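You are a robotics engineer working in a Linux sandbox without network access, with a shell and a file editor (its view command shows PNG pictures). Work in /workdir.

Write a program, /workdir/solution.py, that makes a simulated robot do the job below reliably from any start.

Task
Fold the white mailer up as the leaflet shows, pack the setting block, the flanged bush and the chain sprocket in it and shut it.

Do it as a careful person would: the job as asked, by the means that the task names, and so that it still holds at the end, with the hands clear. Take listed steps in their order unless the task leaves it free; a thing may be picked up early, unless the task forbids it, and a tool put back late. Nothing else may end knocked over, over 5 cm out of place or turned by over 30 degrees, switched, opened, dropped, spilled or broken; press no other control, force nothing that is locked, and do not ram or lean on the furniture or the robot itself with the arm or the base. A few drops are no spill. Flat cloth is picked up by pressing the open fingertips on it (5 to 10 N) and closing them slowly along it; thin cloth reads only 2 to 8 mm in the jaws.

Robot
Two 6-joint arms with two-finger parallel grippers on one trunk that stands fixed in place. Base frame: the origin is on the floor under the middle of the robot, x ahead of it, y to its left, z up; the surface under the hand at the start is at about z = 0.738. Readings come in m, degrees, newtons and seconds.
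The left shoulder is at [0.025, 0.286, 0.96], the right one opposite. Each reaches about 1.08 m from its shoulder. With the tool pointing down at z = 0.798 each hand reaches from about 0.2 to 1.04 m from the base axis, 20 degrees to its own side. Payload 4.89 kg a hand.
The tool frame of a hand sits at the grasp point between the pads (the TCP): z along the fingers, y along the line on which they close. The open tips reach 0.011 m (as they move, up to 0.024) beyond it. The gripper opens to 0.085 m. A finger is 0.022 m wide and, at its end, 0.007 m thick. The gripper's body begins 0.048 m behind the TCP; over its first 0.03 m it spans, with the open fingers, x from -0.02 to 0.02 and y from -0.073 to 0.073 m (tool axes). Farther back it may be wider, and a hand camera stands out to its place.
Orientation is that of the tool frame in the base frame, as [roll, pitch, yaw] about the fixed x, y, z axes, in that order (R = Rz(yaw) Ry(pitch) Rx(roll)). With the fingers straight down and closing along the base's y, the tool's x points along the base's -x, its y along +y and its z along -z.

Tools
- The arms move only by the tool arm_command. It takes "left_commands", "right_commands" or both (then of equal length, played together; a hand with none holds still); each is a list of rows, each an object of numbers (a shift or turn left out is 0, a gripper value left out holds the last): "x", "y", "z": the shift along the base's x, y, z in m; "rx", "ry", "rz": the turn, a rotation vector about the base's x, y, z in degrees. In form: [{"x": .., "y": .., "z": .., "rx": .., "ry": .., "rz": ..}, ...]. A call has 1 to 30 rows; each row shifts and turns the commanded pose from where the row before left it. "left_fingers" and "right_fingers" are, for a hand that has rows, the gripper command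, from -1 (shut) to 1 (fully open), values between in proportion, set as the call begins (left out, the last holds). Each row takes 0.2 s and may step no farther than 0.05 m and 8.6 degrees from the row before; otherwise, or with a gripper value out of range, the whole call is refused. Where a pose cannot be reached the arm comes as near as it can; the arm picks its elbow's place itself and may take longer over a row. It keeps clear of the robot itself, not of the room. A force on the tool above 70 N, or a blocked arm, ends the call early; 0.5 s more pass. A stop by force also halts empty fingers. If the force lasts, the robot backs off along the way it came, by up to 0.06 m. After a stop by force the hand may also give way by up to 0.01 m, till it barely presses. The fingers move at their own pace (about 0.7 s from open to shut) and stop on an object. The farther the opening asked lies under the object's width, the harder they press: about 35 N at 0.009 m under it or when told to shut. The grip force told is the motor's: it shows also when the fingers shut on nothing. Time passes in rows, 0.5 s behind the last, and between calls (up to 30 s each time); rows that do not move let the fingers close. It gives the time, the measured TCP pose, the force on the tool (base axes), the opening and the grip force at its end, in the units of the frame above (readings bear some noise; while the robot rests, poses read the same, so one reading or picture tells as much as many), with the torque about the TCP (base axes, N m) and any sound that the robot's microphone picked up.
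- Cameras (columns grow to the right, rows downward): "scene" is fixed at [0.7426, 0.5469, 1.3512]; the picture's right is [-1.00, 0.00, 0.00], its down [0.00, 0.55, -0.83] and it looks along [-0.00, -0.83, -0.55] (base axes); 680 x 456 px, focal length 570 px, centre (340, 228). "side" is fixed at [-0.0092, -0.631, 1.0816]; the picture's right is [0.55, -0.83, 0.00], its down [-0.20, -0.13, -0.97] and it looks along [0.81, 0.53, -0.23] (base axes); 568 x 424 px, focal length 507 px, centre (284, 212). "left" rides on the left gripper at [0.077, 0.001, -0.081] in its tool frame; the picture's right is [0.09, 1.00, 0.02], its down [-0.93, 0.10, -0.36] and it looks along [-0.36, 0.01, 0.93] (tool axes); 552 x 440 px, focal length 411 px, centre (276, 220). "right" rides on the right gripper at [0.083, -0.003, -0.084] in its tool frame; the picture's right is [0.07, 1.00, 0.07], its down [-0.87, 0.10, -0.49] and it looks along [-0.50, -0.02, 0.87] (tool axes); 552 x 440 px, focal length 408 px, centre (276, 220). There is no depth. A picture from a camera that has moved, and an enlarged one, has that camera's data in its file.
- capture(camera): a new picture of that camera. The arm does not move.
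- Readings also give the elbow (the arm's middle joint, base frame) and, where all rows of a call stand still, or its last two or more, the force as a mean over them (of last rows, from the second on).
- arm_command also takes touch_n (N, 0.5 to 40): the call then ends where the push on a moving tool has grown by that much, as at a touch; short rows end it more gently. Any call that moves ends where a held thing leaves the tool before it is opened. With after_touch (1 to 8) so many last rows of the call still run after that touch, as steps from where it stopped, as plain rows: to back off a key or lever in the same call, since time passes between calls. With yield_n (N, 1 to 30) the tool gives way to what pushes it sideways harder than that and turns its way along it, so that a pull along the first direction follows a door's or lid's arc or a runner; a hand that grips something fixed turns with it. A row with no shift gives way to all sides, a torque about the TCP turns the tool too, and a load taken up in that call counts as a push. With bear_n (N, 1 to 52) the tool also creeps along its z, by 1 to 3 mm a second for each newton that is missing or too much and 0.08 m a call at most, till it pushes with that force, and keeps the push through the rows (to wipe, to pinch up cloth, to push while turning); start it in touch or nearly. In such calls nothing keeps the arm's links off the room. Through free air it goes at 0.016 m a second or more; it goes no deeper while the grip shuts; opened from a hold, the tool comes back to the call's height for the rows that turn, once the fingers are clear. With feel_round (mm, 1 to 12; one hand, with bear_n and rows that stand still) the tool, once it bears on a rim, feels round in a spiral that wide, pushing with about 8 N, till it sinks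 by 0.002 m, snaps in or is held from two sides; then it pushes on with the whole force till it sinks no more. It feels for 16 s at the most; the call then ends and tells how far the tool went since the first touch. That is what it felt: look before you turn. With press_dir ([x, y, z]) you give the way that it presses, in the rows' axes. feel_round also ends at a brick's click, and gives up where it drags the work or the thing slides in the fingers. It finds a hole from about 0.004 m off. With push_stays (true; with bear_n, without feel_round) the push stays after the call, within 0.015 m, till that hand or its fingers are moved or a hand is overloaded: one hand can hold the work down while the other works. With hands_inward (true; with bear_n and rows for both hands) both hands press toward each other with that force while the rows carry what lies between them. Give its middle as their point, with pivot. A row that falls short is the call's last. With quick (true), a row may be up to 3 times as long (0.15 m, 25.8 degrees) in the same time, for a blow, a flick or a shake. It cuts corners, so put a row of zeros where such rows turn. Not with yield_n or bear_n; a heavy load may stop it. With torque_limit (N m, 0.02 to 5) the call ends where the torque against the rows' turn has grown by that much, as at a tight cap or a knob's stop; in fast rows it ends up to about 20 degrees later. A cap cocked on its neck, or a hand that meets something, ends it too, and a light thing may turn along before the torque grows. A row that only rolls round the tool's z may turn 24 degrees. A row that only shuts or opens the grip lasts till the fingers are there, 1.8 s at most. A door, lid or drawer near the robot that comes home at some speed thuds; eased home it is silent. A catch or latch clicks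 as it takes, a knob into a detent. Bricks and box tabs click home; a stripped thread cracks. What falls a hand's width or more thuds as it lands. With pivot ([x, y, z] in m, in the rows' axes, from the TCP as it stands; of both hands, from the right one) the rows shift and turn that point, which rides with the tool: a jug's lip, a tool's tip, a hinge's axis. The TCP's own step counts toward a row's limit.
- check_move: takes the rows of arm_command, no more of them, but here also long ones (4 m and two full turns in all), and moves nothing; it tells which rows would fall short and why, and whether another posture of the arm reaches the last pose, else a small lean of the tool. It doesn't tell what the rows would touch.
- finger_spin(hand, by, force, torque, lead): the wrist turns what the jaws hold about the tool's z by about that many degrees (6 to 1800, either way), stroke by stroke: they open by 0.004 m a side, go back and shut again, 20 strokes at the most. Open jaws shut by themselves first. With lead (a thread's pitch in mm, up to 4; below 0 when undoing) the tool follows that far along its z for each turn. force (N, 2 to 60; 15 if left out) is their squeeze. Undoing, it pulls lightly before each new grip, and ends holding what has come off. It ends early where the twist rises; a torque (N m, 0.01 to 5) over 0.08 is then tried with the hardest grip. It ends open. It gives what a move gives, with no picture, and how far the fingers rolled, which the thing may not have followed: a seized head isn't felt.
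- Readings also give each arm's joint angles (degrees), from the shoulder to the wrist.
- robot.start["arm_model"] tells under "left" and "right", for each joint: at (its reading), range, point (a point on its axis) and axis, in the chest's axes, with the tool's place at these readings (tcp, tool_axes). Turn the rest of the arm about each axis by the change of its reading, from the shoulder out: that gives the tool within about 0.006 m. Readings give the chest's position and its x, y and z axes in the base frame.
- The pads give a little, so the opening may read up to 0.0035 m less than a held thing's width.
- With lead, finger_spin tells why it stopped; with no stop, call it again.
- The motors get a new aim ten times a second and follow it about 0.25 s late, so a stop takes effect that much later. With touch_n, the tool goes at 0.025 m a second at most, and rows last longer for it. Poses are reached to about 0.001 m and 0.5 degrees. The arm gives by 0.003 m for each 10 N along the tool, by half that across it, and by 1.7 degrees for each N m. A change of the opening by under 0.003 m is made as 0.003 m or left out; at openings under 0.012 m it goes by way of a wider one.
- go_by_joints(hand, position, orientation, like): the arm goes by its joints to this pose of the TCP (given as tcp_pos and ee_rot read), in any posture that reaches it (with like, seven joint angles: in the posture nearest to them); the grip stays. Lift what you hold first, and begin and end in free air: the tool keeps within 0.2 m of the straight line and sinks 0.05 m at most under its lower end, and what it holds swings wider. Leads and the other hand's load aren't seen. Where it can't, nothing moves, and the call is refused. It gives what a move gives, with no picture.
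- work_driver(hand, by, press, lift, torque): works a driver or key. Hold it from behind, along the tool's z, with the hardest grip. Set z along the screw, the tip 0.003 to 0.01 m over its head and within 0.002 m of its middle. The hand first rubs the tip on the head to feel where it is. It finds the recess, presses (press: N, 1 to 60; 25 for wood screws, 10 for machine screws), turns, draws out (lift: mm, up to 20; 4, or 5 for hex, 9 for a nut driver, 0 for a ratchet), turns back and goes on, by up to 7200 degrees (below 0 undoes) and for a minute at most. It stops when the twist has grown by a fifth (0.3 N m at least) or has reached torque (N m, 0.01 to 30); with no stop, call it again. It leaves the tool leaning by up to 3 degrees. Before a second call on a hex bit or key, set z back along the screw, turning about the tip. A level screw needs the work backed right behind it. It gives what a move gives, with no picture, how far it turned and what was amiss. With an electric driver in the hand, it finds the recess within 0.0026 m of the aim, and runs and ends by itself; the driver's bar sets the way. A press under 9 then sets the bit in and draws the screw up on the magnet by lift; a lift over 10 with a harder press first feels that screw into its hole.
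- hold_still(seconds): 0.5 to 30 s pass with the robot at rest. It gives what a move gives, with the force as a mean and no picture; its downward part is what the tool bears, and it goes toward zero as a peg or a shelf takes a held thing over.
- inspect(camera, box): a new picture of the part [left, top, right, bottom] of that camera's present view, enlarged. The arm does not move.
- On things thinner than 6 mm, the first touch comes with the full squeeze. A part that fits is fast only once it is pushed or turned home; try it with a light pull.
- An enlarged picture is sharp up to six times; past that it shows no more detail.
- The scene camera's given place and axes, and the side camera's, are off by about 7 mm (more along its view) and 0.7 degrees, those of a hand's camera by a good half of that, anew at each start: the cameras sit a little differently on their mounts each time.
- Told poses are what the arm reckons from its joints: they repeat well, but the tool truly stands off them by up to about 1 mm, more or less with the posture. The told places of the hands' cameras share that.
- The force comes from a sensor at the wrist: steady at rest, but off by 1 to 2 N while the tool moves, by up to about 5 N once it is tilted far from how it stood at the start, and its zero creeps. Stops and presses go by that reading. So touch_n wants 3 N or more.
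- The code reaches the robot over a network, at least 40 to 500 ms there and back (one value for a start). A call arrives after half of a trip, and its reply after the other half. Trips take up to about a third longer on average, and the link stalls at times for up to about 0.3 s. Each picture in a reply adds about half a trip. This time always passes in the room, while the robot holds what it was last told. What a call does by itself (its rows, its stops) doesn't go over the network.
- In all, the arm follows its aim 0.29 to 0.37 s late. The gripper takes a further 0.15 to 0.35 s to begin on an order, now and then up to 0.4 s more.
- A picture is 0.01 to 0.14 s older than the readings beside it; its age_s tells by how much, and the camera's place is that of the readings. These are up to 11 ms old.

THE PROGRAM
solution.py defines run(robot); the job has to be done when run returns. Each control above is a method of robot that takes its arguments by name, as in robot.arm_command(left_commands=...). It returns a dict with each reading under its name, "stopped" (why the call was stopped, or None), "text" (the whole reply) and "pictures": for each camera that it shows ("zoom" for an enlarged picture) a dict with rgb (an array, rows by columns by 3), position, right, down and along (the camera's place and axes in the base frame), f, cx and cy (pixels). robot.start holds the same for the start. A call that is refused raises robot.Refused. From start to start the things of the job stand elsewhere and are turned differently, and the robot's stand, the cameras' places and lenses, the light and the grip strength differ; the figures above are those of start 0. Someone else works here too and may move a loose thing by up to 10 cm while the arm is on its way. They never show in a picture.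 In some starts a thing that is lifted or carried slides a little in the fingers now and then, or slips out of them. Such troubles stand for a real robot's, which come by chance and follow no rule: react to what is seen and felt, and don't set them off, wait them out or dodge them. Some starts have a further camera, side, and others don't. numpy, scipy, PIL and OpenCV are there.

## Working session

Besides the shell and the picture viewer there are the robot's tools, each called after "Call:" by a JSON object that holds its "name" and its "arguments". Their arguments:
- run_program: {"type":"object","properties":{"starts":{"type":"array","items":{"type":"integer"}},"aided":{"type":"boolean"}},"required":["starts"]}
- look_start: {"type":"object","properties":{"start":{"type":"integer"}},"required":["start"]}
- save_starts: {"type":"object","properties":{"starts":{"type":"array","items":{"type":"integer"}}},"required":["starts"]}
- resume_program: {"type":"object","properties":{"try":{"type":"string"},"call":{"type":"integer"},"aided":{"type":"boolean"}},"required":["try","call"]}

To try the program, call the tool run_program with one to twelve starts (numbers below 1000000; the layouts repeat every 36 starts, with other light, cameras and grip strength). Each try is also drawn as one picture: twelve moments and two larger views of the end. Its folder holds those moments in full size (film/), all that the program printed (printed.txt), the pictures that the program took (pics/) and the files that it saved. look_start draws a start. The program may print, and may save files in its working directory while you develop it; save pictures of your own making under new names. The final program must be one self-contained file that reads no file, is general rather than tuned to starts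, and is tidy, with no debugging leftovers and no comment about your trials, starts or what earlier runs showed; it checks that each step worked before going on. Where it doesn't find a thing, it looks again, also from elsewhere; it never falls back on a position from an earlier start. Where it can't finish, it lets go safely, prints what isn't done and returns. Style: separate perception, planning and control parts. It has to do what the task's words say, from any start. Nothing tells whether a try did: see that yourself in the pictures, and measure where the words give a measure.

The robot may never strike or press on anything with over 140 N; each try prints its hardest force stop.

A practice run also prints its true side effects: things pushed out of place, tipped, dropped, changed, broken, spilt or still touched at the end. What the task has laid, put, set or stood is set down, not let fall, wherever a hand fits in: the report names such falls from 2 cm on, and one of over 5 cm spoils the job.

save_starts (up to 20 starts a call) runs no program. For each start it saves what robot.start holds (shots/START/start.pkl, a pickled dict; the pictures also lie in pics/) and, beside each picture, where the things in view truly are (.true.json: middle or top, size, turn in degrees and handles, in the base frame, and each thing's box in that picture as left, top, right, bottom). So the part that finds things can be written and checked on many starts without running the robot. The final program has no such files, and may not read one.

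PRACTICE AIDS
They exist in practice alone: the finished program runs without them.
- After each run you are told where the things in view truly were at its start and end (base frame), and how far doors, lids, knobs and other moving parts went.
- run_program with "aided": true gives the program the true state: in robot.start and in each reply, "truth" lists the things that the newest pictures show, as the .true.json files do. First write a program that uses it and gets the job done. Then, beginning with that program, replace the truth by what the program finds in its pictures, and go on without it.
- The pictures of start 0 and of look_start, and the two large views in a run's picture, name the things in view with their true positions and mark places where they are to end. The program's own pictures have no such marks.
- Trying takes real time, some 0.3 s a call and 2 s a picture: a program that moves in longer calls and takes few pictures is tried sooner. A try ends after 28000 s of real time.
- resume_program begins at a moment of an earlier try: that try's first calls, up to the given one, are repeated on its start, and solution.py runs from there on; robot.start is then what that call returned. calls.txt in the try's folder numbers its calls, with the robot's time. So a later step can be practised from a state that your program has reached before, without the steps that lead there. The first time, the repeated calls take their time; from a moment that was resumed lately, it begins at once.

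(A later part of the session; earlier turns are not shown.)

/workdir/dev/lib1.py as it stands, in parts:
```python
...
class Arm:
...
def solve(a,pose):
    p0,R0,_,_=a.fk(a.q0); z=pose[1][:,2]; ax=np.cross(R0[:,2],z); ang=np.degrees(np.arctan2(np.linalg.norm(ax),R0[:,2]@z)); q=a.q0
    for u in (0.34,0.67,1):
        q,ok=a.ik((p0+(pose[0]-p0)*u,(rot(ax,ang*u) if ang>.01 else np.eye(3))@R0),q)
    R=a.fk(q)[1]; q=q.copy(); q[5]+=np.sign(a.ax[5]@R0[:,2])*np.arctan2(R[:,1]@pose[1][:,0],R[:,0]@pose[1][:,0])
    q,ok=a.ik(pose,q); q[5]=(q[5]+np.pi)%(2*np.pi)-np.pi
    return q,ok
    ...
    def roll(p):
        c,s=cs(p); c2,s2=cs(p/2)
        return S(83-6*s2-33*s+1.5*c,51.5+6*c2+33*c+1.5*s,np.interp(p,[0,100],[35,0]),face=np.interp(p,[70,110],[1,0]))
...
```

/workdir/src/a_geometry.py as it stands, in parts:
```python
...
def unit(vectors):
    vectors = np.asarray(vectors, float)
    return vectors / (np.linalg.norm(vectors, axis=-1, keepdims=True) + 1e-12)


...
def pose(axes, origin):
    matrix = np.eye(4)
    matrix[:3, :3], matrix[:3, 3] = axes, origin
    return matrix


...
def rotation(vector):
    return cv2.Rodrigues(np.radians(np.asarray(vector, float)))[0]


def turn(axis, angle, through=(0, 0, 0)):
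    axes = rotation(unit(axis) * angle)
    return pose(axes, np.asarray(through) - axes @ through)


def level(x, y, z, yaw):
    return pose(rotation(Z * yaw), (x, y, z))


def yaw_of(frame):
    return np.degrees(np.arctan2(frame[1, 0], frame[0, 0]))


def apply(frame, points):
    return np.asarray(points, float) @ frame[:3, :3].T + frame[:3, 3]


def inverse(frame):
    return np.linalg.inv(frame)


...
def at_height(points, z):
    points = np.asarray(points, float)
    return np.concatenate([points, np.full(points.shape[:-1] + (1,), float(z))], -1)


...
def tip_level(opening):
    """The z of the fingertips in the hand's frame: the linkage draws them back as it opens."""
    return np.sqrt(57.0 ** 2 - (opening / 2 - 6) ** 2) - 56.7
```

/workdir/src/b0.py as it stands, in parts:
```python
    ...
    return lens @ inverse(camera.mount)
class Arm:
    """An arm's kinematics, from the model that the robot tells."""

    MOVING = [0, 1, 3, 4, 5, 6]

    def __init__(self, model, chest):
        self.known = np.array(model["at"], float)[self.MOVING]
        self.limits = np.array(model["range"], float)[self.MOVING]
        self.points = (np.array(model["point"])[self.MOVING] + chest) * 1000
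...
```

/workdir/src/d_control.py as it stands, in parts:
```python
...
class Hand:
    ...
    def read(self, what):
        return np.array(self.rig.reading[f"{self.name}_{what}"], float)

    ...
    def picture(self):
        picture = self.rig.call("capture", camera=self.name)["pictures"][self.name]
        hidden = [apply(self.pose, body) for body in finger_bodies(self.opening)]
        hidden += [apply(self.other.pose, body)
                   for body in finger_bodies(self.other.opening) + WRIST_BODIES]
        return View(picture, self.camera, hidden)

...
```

```bash
cd /workdir && python - <<'EOF'
s=open('src/b0.py').read()
open('src/c0_arm.py','w').write(s[s.index('class Arm:'):])
EOF
cat > src/b1_shapes.py <<'EOF'
# ======================================================================================
# Shapes of the mailer and of the hands
# ======================================================================================

CARD = 3.0
WALL_Y, EAR_X, SIDE_X, WING_X = 51.5, 80.0, 83.0, 72.0  # creases
LID_Z, LID_LENGTH = 51.0, 99.5


def mirrored(half):
    """The whole outline, from its right half."""
    return half + [(-x, y) for x, y in reversed(half) if x]


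class Panel:
    """A piece of the flat blank between creases, hinged to its parent."""

    def __init__(self, parent, hinge, axis, outline):
        self.parent, self.hinge, self.axis = parent, np.array([*hinge, CARD / 2]), axis
        self.outline = np.array(outline, float)
        if cv2.contourArea(self.outline.astype("f4"), True) < 0:
            self.outline = self.outline[::-1]
        points, outward = [], []
        for a, b in zip(self.outline, np.roll(self.outline, -1, 0)):
            count = max(1, round(np.linalg.norm(b - a) / 4))
            points += [a + (b - a) * (k + 0.5) / count for k in range(count)]
            outward += [unit([b[1] - a[1], a[0] - b[0]])] * count
        self.rim, self.outward = np.array(points), np.array(outward)


def cut_panels():
    panels = {
        "base": Panel(None, (0, 0), X, mirrored([(83, -51.5), (83, 51.5)])),
        "front": Panel("base", (0, -WALL_Y), -X, mirrored(
            [(0, -89.5), (5.5, -91), (9.5, -95), (11, -100.5), (80.5, -100.5), (80.5, -51.5)])),
        "back": Panel("base", (0, WALL_Y), X, mirrored([(80.5, 51.5), (80.5, 101)])),
        "lid": Panel("back", (0, 101), X, mirrored([(73, 101), (73, 200.5)])),
        "flap": Panel("lid", (0, 200.5), X, mirrored(
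            [(67.5, 200.5), (67.5, 221), (66, 229), (61, 236.5), (54, 241.3), (46, 243)])),
    }
    ear = [(80.5, 54.8), (123.5, 54.8), (127.5, 58.8), (127.5, 82.3), (102.5, 96.5), (80.5, 98.5)]
    wing = [(73, 103.3), (78.5, 104.3), (85, 107.8), (92, 114), (99, 122.5), (105.5, 133),
            (112, 145.3), (112, 179.5), (73, 193.3)]
    for side in (-1, 1):
        for name, parent, hinge, outline in (
                ("front ear", "front", EAR_X, [(x, -y) for x, y in ear]),
                ("back ear", "back", EAR_X, ear),
                ("wing", "lid", WING_X, wing),
                ("outer", "base", SIDE_X, [(83, -53), (133, -53), (133, 53), (83, 53)]),
                ("top", ("outer", side), 133, [(133, -49), (139, -49), (139, 49), (133, 49)]),
                ("inner", ("top", side), 139, [(139, -49), (186.3, -46), (186.3, -10), (189.3, -8),
                                               (189.3, 8), (186.3, 10), (186.3, 46), (139, 49)])):
            panels[name, side] = Panel(parent, (side * hinge, 0), -side * Y,
                                       np.array(outline) * (side, 1))
    return panels


def within(outline, points):
    """How deep each point lies inside an outline; negative outside."""
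    contour = np.asarray(outline, "f4")
    return np.array([cv2.pointPolygonTest(contour, (float(p[0]), float(p[1])), True)
                     for p in points])


PANELS = cut_panels()
CUT_EDGES = {name: np.max([within(other.outline, panel.rim + 0.8 * panel.outward)
                           for other in PANELS.values()], 0) < 0 for name, panel in PANELS.items()}
BLANK = np.array(mirrored(
    [(0, -89.5), (11, -100.5), (80.5, -100.5), (102.5, -96.5), (127.5, -82.3), (127.5, -53),
     (186.3, -46), (189.3, 0), (186.3, 46), (127.5, 53), (127.5, 82.3), (102.5, 96.5), (73, 102),
     (92, 114), (112, 145.3), (112, 179.5), (73, 193.3), (67.5, 221), (61, 236.5), (46, 243)]))


def panel_frames(frame, folds):
    """Each panel's pose, for the mailer's frame and the angles of its creases."""
    frames = {None: frame}
    for name, panel in PANELS.items():
        frames[name] = frames[panel.parent]
        if folds.get(name):
            frames[name] = frames[name] @ turn(panel.axis, folds[name], panel.hinge)
    return frames


def corners(xs, ys, zs):
    return np.array(list(itertools.product(xs, ys, zs)), float)


def finger_bodies(opening):
    """Convex pieces that hold the fingers, as points in the hand's frame."""
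    face, tip = opening / 2, tip_level(opening)
    pad = corners((-11, 11), (face, face + 9), (tip, tip - 38))
    joint = corners((-14, 14), (face, face + 31), (tip - 44, tip - 58))
    link = np.vstack([corners((-20, 20), (face, face + 31), (tip - 40,)),
                      corners((-20, 20), (0, 73), (-85, -100))])
    pieces = [pad, np.vstack([pad * (1, 1, 0) + (0, 0, tip - 22), joint]), link]
    return [piece * (1, side, 1) for side in (-1, 1) for piece in pieces]


WRIST_BODIES = [corners((-38, 38), (-38, 38), (-75, -310)),
                corners((-55, 100), (-22, 22), (-104, -145))]


EOF
cat > src/b2_vision.py <<'EOF'
# ======================================================================================
# Perception
# ======================================================================================

def told_pose(picture):
    axes = np.stack([picture["right"], picture["down"], picture["along"]], 1)
    return pose(Rotation.from_matrix(axes).as_matrix(), np.array(picture["position"]) * 1000)


def blur(image, sigma):
    return cv2.GaussianBlur(np.asarray(image, "f4"), (0, 0), sigma)


def sample(image, pixels):
    pixels = np.clip(pixels, -9, 9999).astype("f4")
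    return cv2.remap(image, pixels[..., 0], pixels[..., 1], cv2.INTER_LINEAR)


class Camera:
    """A hand camera: its told place on the hand, and the shift and turn that correct it."""

    def __init__(self, mount):
        self.mount, self.error, self.wood = mount, np.zeros(6), None


class View:
    """A picture with the place it was taken from; `bodies` hide what lies behind them."""

    def __init__(self, picture, camera, bodies):
        self.camera, self.told = camera, told_pose(picture)
        self.focus, self.centre = picture["f"], np.array([picture["cx"], picture["cy"]]) - 0.5
        self.rgb = np.asarray(picture["rgb"], "f4")
        self.blue = blur(self.rgb[..., 2], 0.7)
        self.shades = np.log(blur(self.rgb, 0.7) + 10)
        hidden = np.zeros(self.rgb.shape[:2], "u1")
        for body in bodies:
            ahead = body[apply(inverse(self.lens()), body)[:, 2] > 8]
            if len(ahead) > 2:
                cv2.fillConvexPoly(hidden, cv2.convexHull(self.project(ahead).astype("i4")), 1)
        self.clear = 1 - cv2.dilate(hidden, np.ones((31, 31), "u1")).astype("f4")

    def lens(self, error=None):
        error = self.camera.error if error is None else error
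        return self.told @ pose(rotation(error[3:]), error[:3])

    @property
    def eye(self):
        return self.lens()[:3, 3]

    def project(self, points, error=None):
        seen = apply(inverse(self.lens(error)), points)
        return seen[..., :2] / np.maximum(seen[..., 2:], 1.0) * self.focus + self.centre


class Chart:
    """A raster over a rectangle of the floor plan, in the base's axes."""

    def __init__(self, low, high, cell):
        self.low, self.cell = np.array(low, float), cell
        self.places = np.stack(np.meshgrid(np.arange(low[0], high[0], cell),
                                           np.arange(low[1], high[1], cell)), -1)
        self.shape = self.places.shape[:2]

    def pixels(self, points):
        return (np.asarray(points)[..., :2] - self.low) / self.cell

    def fill(self, outline):
        corners_16th = np.round(self.pixels(outline) * 16).astype("i4")
        return cv2.fillPoly(np.zeros(self.shape, "u1"), [corners_16th], 1, shift=4)

    def mosaic(self, views, z, feature):
        """The mean over the views of feature(view, shades, seen) on the plane at height z."""
        total, weight = 0.0, 0.0
        for view in views:
            pixels = view.project(at_height(self.places, z))
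            seen = (sample(view.clear, pixels) > 0.99).astype("f4")
            values = np.atleast_3d(feature(view, sample(view.shades, pixels), seen))
            seen = cv2.erode(seen, np.ones((5, 5), "u1"))[..., None]
            total, weight = total + values * seen, weight + seen
        return (total / np.maximum(weight, 1)).astype("f4"), weight[..., 0] > 0


def contrast(image, seen, sigma):
    return image - blur(image * seen, sigma) / np.maximum(blur(seen, sigma), 1e-3)


def correlate(image, kernel):
    return cv2.filter2D(image, -1, kernel.astype("f4"), borderType=cv2.BORDER_CONSTANT)


def peak(chart, score):
    row, column = np.unravel_index(np.argmax(score), score.shape)
    return (float(score[row, column]), *chart.places[row, column])


# ---- the mailer ----------------------------------------------------------------------

class Mailer:
    """Where the mailer is, how far its creases are folded and how well pictures agreed."""

    def __init__(self, frame, folds=(), agreement=0.0):
        self.frame, self.folds, self.agreement = frame, dict(folds), agreement


def find_blank(views, z):
    """The rough frame of the flat blank: its outline is matched at every place and turn."""
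    chart, patch = Chart((300, -900), (1300, 900), 4.0), Chart((-280, -280), (281, 281), 4.0)
    image, _ = chart.mosaic(views, z + CARD, lambda view, shades, seen: np.clip(
        contrast(shades[..., 2], seen, 3), -0.3, 0.3))
    found = []
    for yaw in range(0, 360, 3):
        shape = patch.fill(apply(turn(Z, yaw), at_height(BLANK, 0)))
        found.append((*peak(chart, correlate(image, blur(shape, 1) - blur(shape, 3))), yaw))
    _, x, y, yaw = max(found)
    return level(x, y, z, yaw)


def visible_rims(view, frames):
    """Per panel, the rim points that bound a face of card in the view, and their outward way."""
    rims, eyes = {}, {name: apply(inverse(frames[name]), view.eye) for name in PANELS}
    for name, panel in PANELS.items():
        face = CARD if eyes[name][2] > CARD / 2 else 0.0
        points, outward = at_height(panel.rim, face), at_height(panel.outward, 0)
        keep = CUT_EDGES[name] & (np.abs(unit(eyes[name] - points)[:, 2]) > 0.25)
        world = apply(frames[name], points + Z * (face - CARD / 2) * 0.3)
        for other_name, other in PANELS.items():
            if other is panel or not keep.any():
                continue
            start, eye = apply(inverse(frames[other_name]), world), eyes[other_name]
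            share = (CARD / 2 - start[:, 2]) / (eye[2] - start[:, 2] + 1e-9)
            crossing = keep & (share > 0) & (share < 1)
            if crossing.any():
                through = (start + share[:, None] * (eye - start))[crossing]
                keep[crossing] = within(other.outline, through) < -5
        if keep.any():
            rims[name] = points[keep], outward[keep]
    return rims


def fall_offsets(view, pixels, normals, reach):
    """How far along each normal the bright card ends, and whether that is seen and distinct."""
    offsets = np.arange(-np.ceil(reach) - 1.5, np.ceil(reach) + 1.6, 0.5)
    line = pixels[:, None] + offsets[None, :, None] * normals[:, None]
    across = normals[:, None, ::-1] * (1.2, -1.2)
    profile = sum(sample(view.blue, line + k * across) for k in (-1, 0, 1)) / 3
    fall, offsets = profile[:, :-4] - profile[:, 4:], offsets[2:-2]
    best = 1 + np.argmax((fall * np.exp(-0.5 * (offsets / reach) ** 2))[:, 1:-1], 1)
    rows = np.arange(len(best))
    before, top, after = (fall[rows, best + k] for k in (-1, 0, 1))
    fine = np.clip(0.5 * (after - before) / np.maximum(2 * top - before - after, 1e-3), -1, 1)
    seen = sample(view.clear, line).min(1) > 0.99
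    return offsets[best] + 0.5 * fine, seen, top > 4 + 0.12 * profile[rows, best]


def fit_mailer(views, guess, doubts, reaches=(8, 5, 3, 2, 1.5, 1.5)):
    """Move the mailer's model onto the card's edges in the views.

    `doubts` names what may change and by about how much: "x", "y", "z", "yaw", "size" (percent),
    a crease, or (camera, k) for the k-th entry of a camera's error.
    """
    keys, spread = list(doubts), np.array(list(doubts.values()), float)

    def unpack(values):
        change = dict(zip(keys, values))
        x, y, z, yaw, size = (change.get(key, 0.0) for key in ("x", "y", "z", "yaw", "size"))
        frame = guess.frame @ level(x, y, z, yaw) @ pose(np.eye(3) * (1 + size / 100), (0, 0, 0))
        folds = {name: guess.folds.get(name, 0.0) + change.get(name, 0.0) for name in PANELS}
        errors = {view.camera: view.camera.error + [change.get((view.camera, k), 0.0)
                                                    for k in range(6)] for view in views}
        return frame, folds, errors

    def draw(values, rims, out=0.0):
        frame, folds, errors = unpack(values)
        frames = panel_frames(frame, folds)
        return [view.project(np.vstack([apply(frames[name], points + out * outward)
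                                        for name, (points, outward) in rim.items()]),
                             errors[view.camera]) for view, rim in zip(views, rims)]

    values, agreement = np.zeros(len(keys)), 0.0
    for reach in reaches:
        frame, folds, _ = unpack(values)
        rims = [visible_rims(view, panel_frames(frame, folds)) for view in views]
        along = [{name: (p, np.cross(Z, o)) for name, (p, o) in rim.items()} for rim in rims]
        pixels = draw(values, rims)
        normals, found = [], []
        for view, here, ahead, out in zip(views, pixels, draw(values, along, 1), draw(values, rims, 1)):
            normal = unit((ahead - here)[:, ::-1] * (1, -1))
            normal *= np.sign(np.sum(normal * (out - here), 1, keepdims=True))
            span = max(2.0, reach * view.focus / np.linalg.norm(view.eye - frame[:3, 3]))
            normals.append(normal)
            found.append([*fall_offsets(view, here, normal, span), np.full(len(here), span)])
        offsets, seen, distinct, span = map(np.concatenate, zip(*found))
        pixels, normals = np.vstack(pixels), np.vstack(normals)
        jacobian = np.stack([np.sum((np.vstack(draw(values + nudge, rims)) - pixels) * normals, 1)
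                             for nudge in np.eye(len(keys)) * 0.01], 1) / 0.01
        change = np.zeros(len(keys))
        for tolerance in (1.0, 0.6, 0.4, 0.25, 0.2, 0.2):
            misfit = offsets - jacobian @ change
            weight = 0.3 * (seen & distinct) / (1 + (misfit / (tolerance * span)) ** 2) ** 1.5
            change = np.linalg.solve((jacobian.T * weight) @ jacobian + np.diag(spread ** -2),
                                     (jacobian.T * weight) @ offsets - values / spread ** 2)
        values = values + change
        agreement = np.sum(seen & distinct & (np.abs(misfit) < 0.6 * span)) / max(seen.sum(), 40)
    frame, folds, errors = unpack(values)
    for camera, error in errors.items():
        camera.error = error
    return Mailer(frame, folds, agreement)


EOF
cat > w/off.py <<'EOF'
import glob,pickle,sys,time
src=''.join(open(f).read() for f in sorted(glob.glob('/workdir/src/[abc]*.py')) if 'b0' not in f)
exec(compile(src,'src','exec'))
np.set_printoptions(precision=2,suppress=True,linewidth=170)
def load(d,name='views.pkl'):
    D=pickle.load(open(d+'/'+name,'rb')); cams={}; V=[]
    for o in D:
        h=o['hand']; k='left' if h=='right' else 'right'
        c=cams.setdefault(h,Camera(o['mount']))
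        P,w=o['poses'][h]; Q,w2=o['poses'][k]
        v=View(o['pic'],c,[apply(P,b) for b in finger_bodies(w)]+[apply(Q,b) for b in finger_bodies(w2)+WRIST_BODIES]); v.o=o; v.tag=o['tag']; V.append(v)
    return V,cams,{t['name']:t for o in D for t in o['truth'] or []}
def overlay(v,m,k=2):
    im=cv2.resize((v.rgb*(0.6+0.4*v.clear[...,None]))[:,:,::-1].astype('u1'),None,fx=k,fy=k,interpolation=cv2.INTER_CUBIC)
    fr=panel_frames(m.frame,m.folds)
    for n,(p,o) in visible_rims(v,fr).items():
        for u in v.project(apply(fr[n],p)): cv2.circle(im,tuple(int(x) for x in np.clip(np.round((u+.5)*k-.5),-9,9999)),1,(0,0,255),-1)
    return im
def sheet(ims,nc,f='/workdir/w/a.png'):
    ims=list(ims)
    while len(ims)%nc: ims.append(ims[0]*0)
    cv2.imwrite(f,np.vstack([np.hstack(ims[i:i+nc]) for i in range(0,len(ims),nc)]))
EOF
cat > w/t1.py <<'EOF'
exec(open('/workdir/w/off.py').read())
for d in sorted(glob.glob('runs/04[56]*/views.pkl')):
    V,cams,T=load(d[:-10]); S=[v for v in V if v.tag=='survey']; t=time.time()
    F=find_blank(S,738); t1=time.time()
    db={'x':10,'y':10,'z':10,'yaw':3,'size':1}
    for c in cams.values(): db.update({(c,k):4 if k<3 else .4 for k in range(6)})
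    m=fit_mailer(S,Mailer(F),db,(16,10,6,4,3,2,2))
    M=T['white mailer']
    print(d[9:16],F[:3,3],round(yaw_of(F)),'|',m.frame[:3,3]+(0,0,1.5)-np.array(M['centre'])*1000,round(yaw_of(m.frame)-M['yaw'],1),'size %.4f agr %.2f'%(np.linalg.norm(m.frame[:3,0]),m.agreement),*[c.error for c in cams.values()],'%.1f %.1f'%(t1-t,time.time()-t1))
    if 'start0' in d: sheet([overlay(v,m) for v in (V[2],V[6],V[8],V[9])],2)
EOF
python w/t1.py
```

```text
start0/ [ 796. -172.  738.] -126 | [ 0.56 -0.28  2.15] 0.2 size 1.0028 agr 1.00 [-1.26  0.8   2.35  0.21 -0.   -0.04] [-1.07  3.38 -1.76 -0.07 -0.05  0.15] 0.5 0.4
start14 [ 808. -184.  738.] 15 | [-0.05  1.14 -6.36] 0.1 size 1.0027 agr 0.99 [-5.8  -3.63 -0.33  0.04  0.37 -0.07] [ 1.62  0.62 -4.28  0.12  0.26  0.14] 0.5 0.9
start22 [792.  48. 738.] -3 | [0.66 0.32 2.34] -0.2 size 1.0023 agr 1.00 [-0.38 -1.12  1.25 -0.02 -0.4  -0.23] [ 0.01  2.06  5.7   0.16  0.19 -0.02] 0.5 0.6
start30 [724. 288. 738.] 141 | [-0.06  0.83  0.46] 0.3 size 1.0019 agr 1.00 [-0.34  0.65  1.86  0.05 -0.1   0.1 ] [ 2.33  1.43  3.19 -0.06 -0.05 -0.24] 0.5 0.4
start34 [ 780. -124.  738.] 51 | [0.02 0.88 4.17] 0.4 size 1.0035 agr 0.93 [0.05 2.43 7.27 0.15 0.05 0.04] [ 0.33 -0.43 -1.46 -0.05 -0.44  0.07] 0.5 0.4
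start4/ [864. 128. 738.] 93 | [-1.47  0.06  2.29] -0.5 size 1.0007 agr 1.00 [ 1.1  -0.53 -3.    0.17  0.26  0.42] [ 1.72  3.57  3.18 -0.36 -0.18  0.2 ] 0.5 0.4
start9/ [ 744. -324.  738.] -3 | [ 1.35  1.68 -0.28] -0.3 size 1.0015 agr 0.99 [-2.1  -0.51  0.91 -0.13  0.04 -0.07] [-2.53 -1.95 -2.82 -0.05  0.12  0.26] 0.5 0.4
```

```bash
cd /workdir && python -c "
import cv2; im=cv2.imread('w/a.png'); cv2.imwrite('w/a.png',cv2.resize(im,None,fx=.8,fy=.8,interpolation=cv2.INTER_AREA))"
```

```text
(no output)
```

View /workdir/w/a.png

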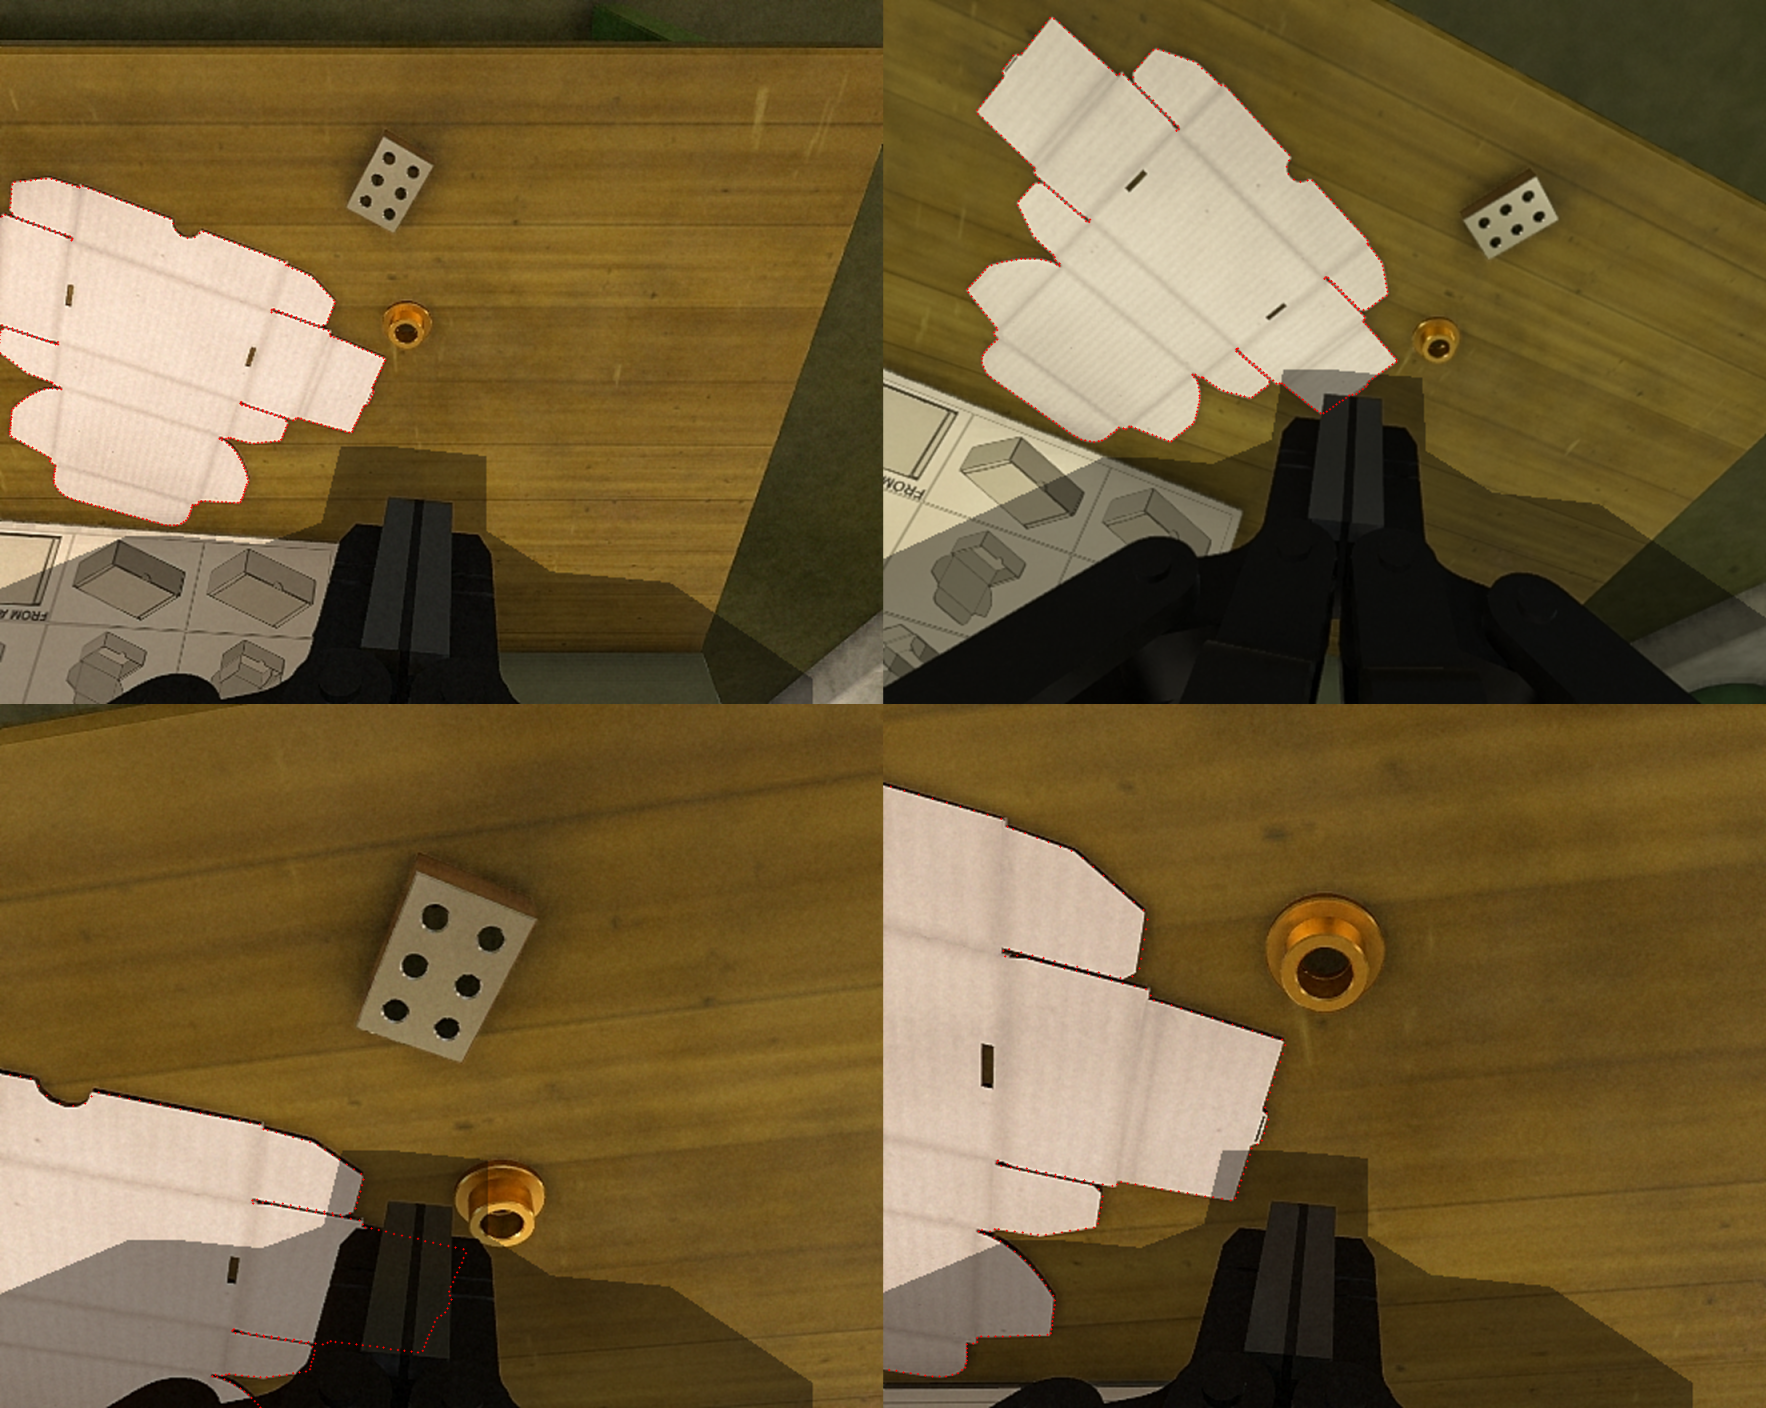

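```bash
cd /workdir && python - <<'EOF'
import re
s=open('src/b1_shapes.py').read()
s=s.replace("link = np.vstack([corners((-20, 20), (face, face + 31), (tip - 40,)),\n                      corners((-20, 20), (0, 73), (-85, -100))])","link = np.vstack([joint, corners((-20, 20), (0, 70), (-88, -100))])")
open('src/b1_shapes.py','w').write(s)
s=open('src/b2_vision.py').read()
s=s.replace('''    """A hand camera: its told place on the hand, and the shift and turn that correct it."""''','''    """A hand camera. Its `error` is a shift, a turn, and the pixels by which white card glares."""''').replace("mount, np.zeros(6), None","mount, np.zeros(7), None").replace("rotation(error[3:])","rotation(error[3:6])").replace("for k in range(6)] for view","for k in range(7)] for view")
s=s.replace('''        return [view.project(np.vstack([apply(frames[name], points + out * outward)
                                        for name, (points, outward) in rim.items()]),
                             errors[view.camera]) for view, rim in zip(views, rims)]
''','''        drawn = []
        for view, rim in zip(views, rims):
            error = errors[view.camera]
            grown = out + error[6] * view.pixel_size(frame[:3, 3])
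            points = [apply(frames[name], p + grown * outward + ahead * np.cross(Z, outward))
                      for name, (p, outward) in rim.items()]
            drawn.append(view.project(np.vstack(points), error))
        return drawn
''').replace("def draw(values, rims, out=0.0):","def draw(values, rims, out=0.0, ahead=0.0):")
s=s.replace('''        along = [{name: (p, np.cross(Z, o)) for name, (p, o) in rim.items()} for rim in rims]
''','').replace('''        for view, here, ahead, out in zip(views, pixels, draw(values, along, 1), draw(values, rims, 1)):''','''        for view, here, ahead, out in zip(views, pixels, draw(values, rims, ahead=1),
                                          draw(values, rims, out=1)):''').replace("reach * view.focus / np.linalg.norm(view.eye - frame[:3, 3]))","reach / view.pixel_size(frame[:3, 3]))")
s=s.replace('''    def project(self''','''    def pixel_size(self, point):
        return np.linalg.norm(point - self.told[:3, 3]) / self.focus

    def project(self''')
open('src/b2_vision.py','w').write(s)
EOF
cat > w/t2.py <<'EOF'
exec(open('/workdir/w/off.py').read())
crops=[];mos=[]
for d in sorted(glob.glob('runs/04[56]*/views.pkl')):
    V,cams,T=load(d[:-10]); S=[v for v in V if v.tag=='survey']
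    M=T['white mailer']; z=np.mean([t['foot_top_z'][0] for n,t in T.items() if 'foot_top_z' in t and 'inside' not in n])*1000
    F=find_blank(S,z)
    db={'x':10,'y':10,'z':.5,'yaw':3,'size':1}
    for c in cams.values(): db.update({(c,k):4 if k<3 else .4 for k in range(7)})
    m=fit_mailer(S,Mailer(F),db,(16,10,6,4,3,2,2))
    print(d[9:16],m.frame[:3,3]+(0,0,1.5)-np.array(M['centre'])*1000,round(yaw_of(m.frame)-M['yaw'],1),'size %.4f agr %.2f'%(np.linalg.norm(m.frame[:3,0]),m.agreement),*[c.error for c in cams.values()])
    pickle.dump((m.frame,{k:c.error for k,c in cams.items()}),open(d[:-9]+'cal.pkl','wb'))
    col=[]
    for v in V[8:]:
        t=T[v.tag]; ch=Chart((-40,-40),(40,40),.4); P=apply(level(*np.array(t['centre'][:2])*1000,z+t['size'][2]*1000,t['yaw']),at_height(ch.places*t['size'][0]/{'s':.056,'f':.04,'c':.049}[v.tag[0]],0))
        col.append(sample(v.rgb,v.project(P))[:,:,::-1].astype('u1'))
    crops.append(np.vstack(col))
    ch=Chart((400,-800),(1200,800),4.)
    sh=ch.fill(apply(m.frame,at_height(BLANK,0))); ring=(cv2.dilate(sh,np.ones((31,31),'u1'))>0)&~(cv2.dilate(sh,np.ones((7,7),'u1'))>0)
    for c in cams.values():
        im,seen=ch.mosaic([v for v in S if v.camera is c],z,lambda v,s,k:s); c.wood=np.median(im[ring&seen],0)
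    def f(v,s,k):
        e=s-v.camera.wood; return np.stack([e.mean(2),e[...,0]-e[...,1],e[...,:2].mean(2)-e[...,2]],2)
    im,seen=ch.mosaic(S,z,f)
    mos.append(np.hstack([np.clip(128+im[...,k].T[::-1,::-1]*g,0,255).astype('u1') for k,g in enumerate((100,400,200))]))
mean=np.mean(crops,0).astype('u1')
for k in range(0,200,25): mean[::4,k]=(0,255,0)
for k in range(0,600,25): mean[k,::4]=(0,255,0)
sheet(crops+[mean],8); sheet(mos,1,'w/b.png')
EOF
python w/t2.py
```

```text
start0/ [ 0.49 -0.19 -0.41] 0.2 size 1.0040 agr 1.00 [-1.36 -0.51  4.57  0.22  0.01 -0.06 -0.15] [-0.97  1.98  0.33 -0.07 -0.06  0.15 -0.11]
start14 [0.12 0.87 0.25] 0.1 size 1.0043 agr 0.99 [-6.26 -1.13 -5.66 -0.1   0.39 -0.04 -0.19] [ 1.77  4.08 -9.76  0.09  0.24  0.12 -0.16]
start22 [ 0.52  0.27 -0.36] -0.2 size 1.0029 agr 1.00 [-0.02 -2.28  3.72  0.03 -0.44 -0.24 -0.14] [-0.37  0.49  7.63  0.17  0.22  0.    0.02]
start30 [-0.07  0.83 -0.44] 0.3 size 1.0026 agr 1.00 [-0.48  0.16  2.7   0.06 -0.09  0.1  -0.14] [ 1.14  0.77  3.86 -0.06  0.03 -0.2   0.11]
start34 [-0.28  0.77 -0.3 ] 0.4 size 1.0027 agr 0.93 [ 0.36  0.05 10.09  0.17  0.01  0.04  0.25] [-0.26 -2.34  3.06  0.05 -0.37  0.07 -0.12]
start4/ [-1.45 -0.08 -0.41] -0.5 size 1.0020 agr 1.00 [ 1.06 -1.75 -0.92  0.19  0.26  0.43 -0.11] [ 1.68  2.48  5.7  -0.32 -0.18  0.22 -0.2 ]
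start9/ [ 1.34  1.6  -0.01] -0.3 size 1.0024 agr 0.99 [-1.64 -0.88  0.64 -0.18  0.   -0.08  0.01] [-2.52 -1.63 -2.93 -0.03  0.11  0.27 -0.12]
```

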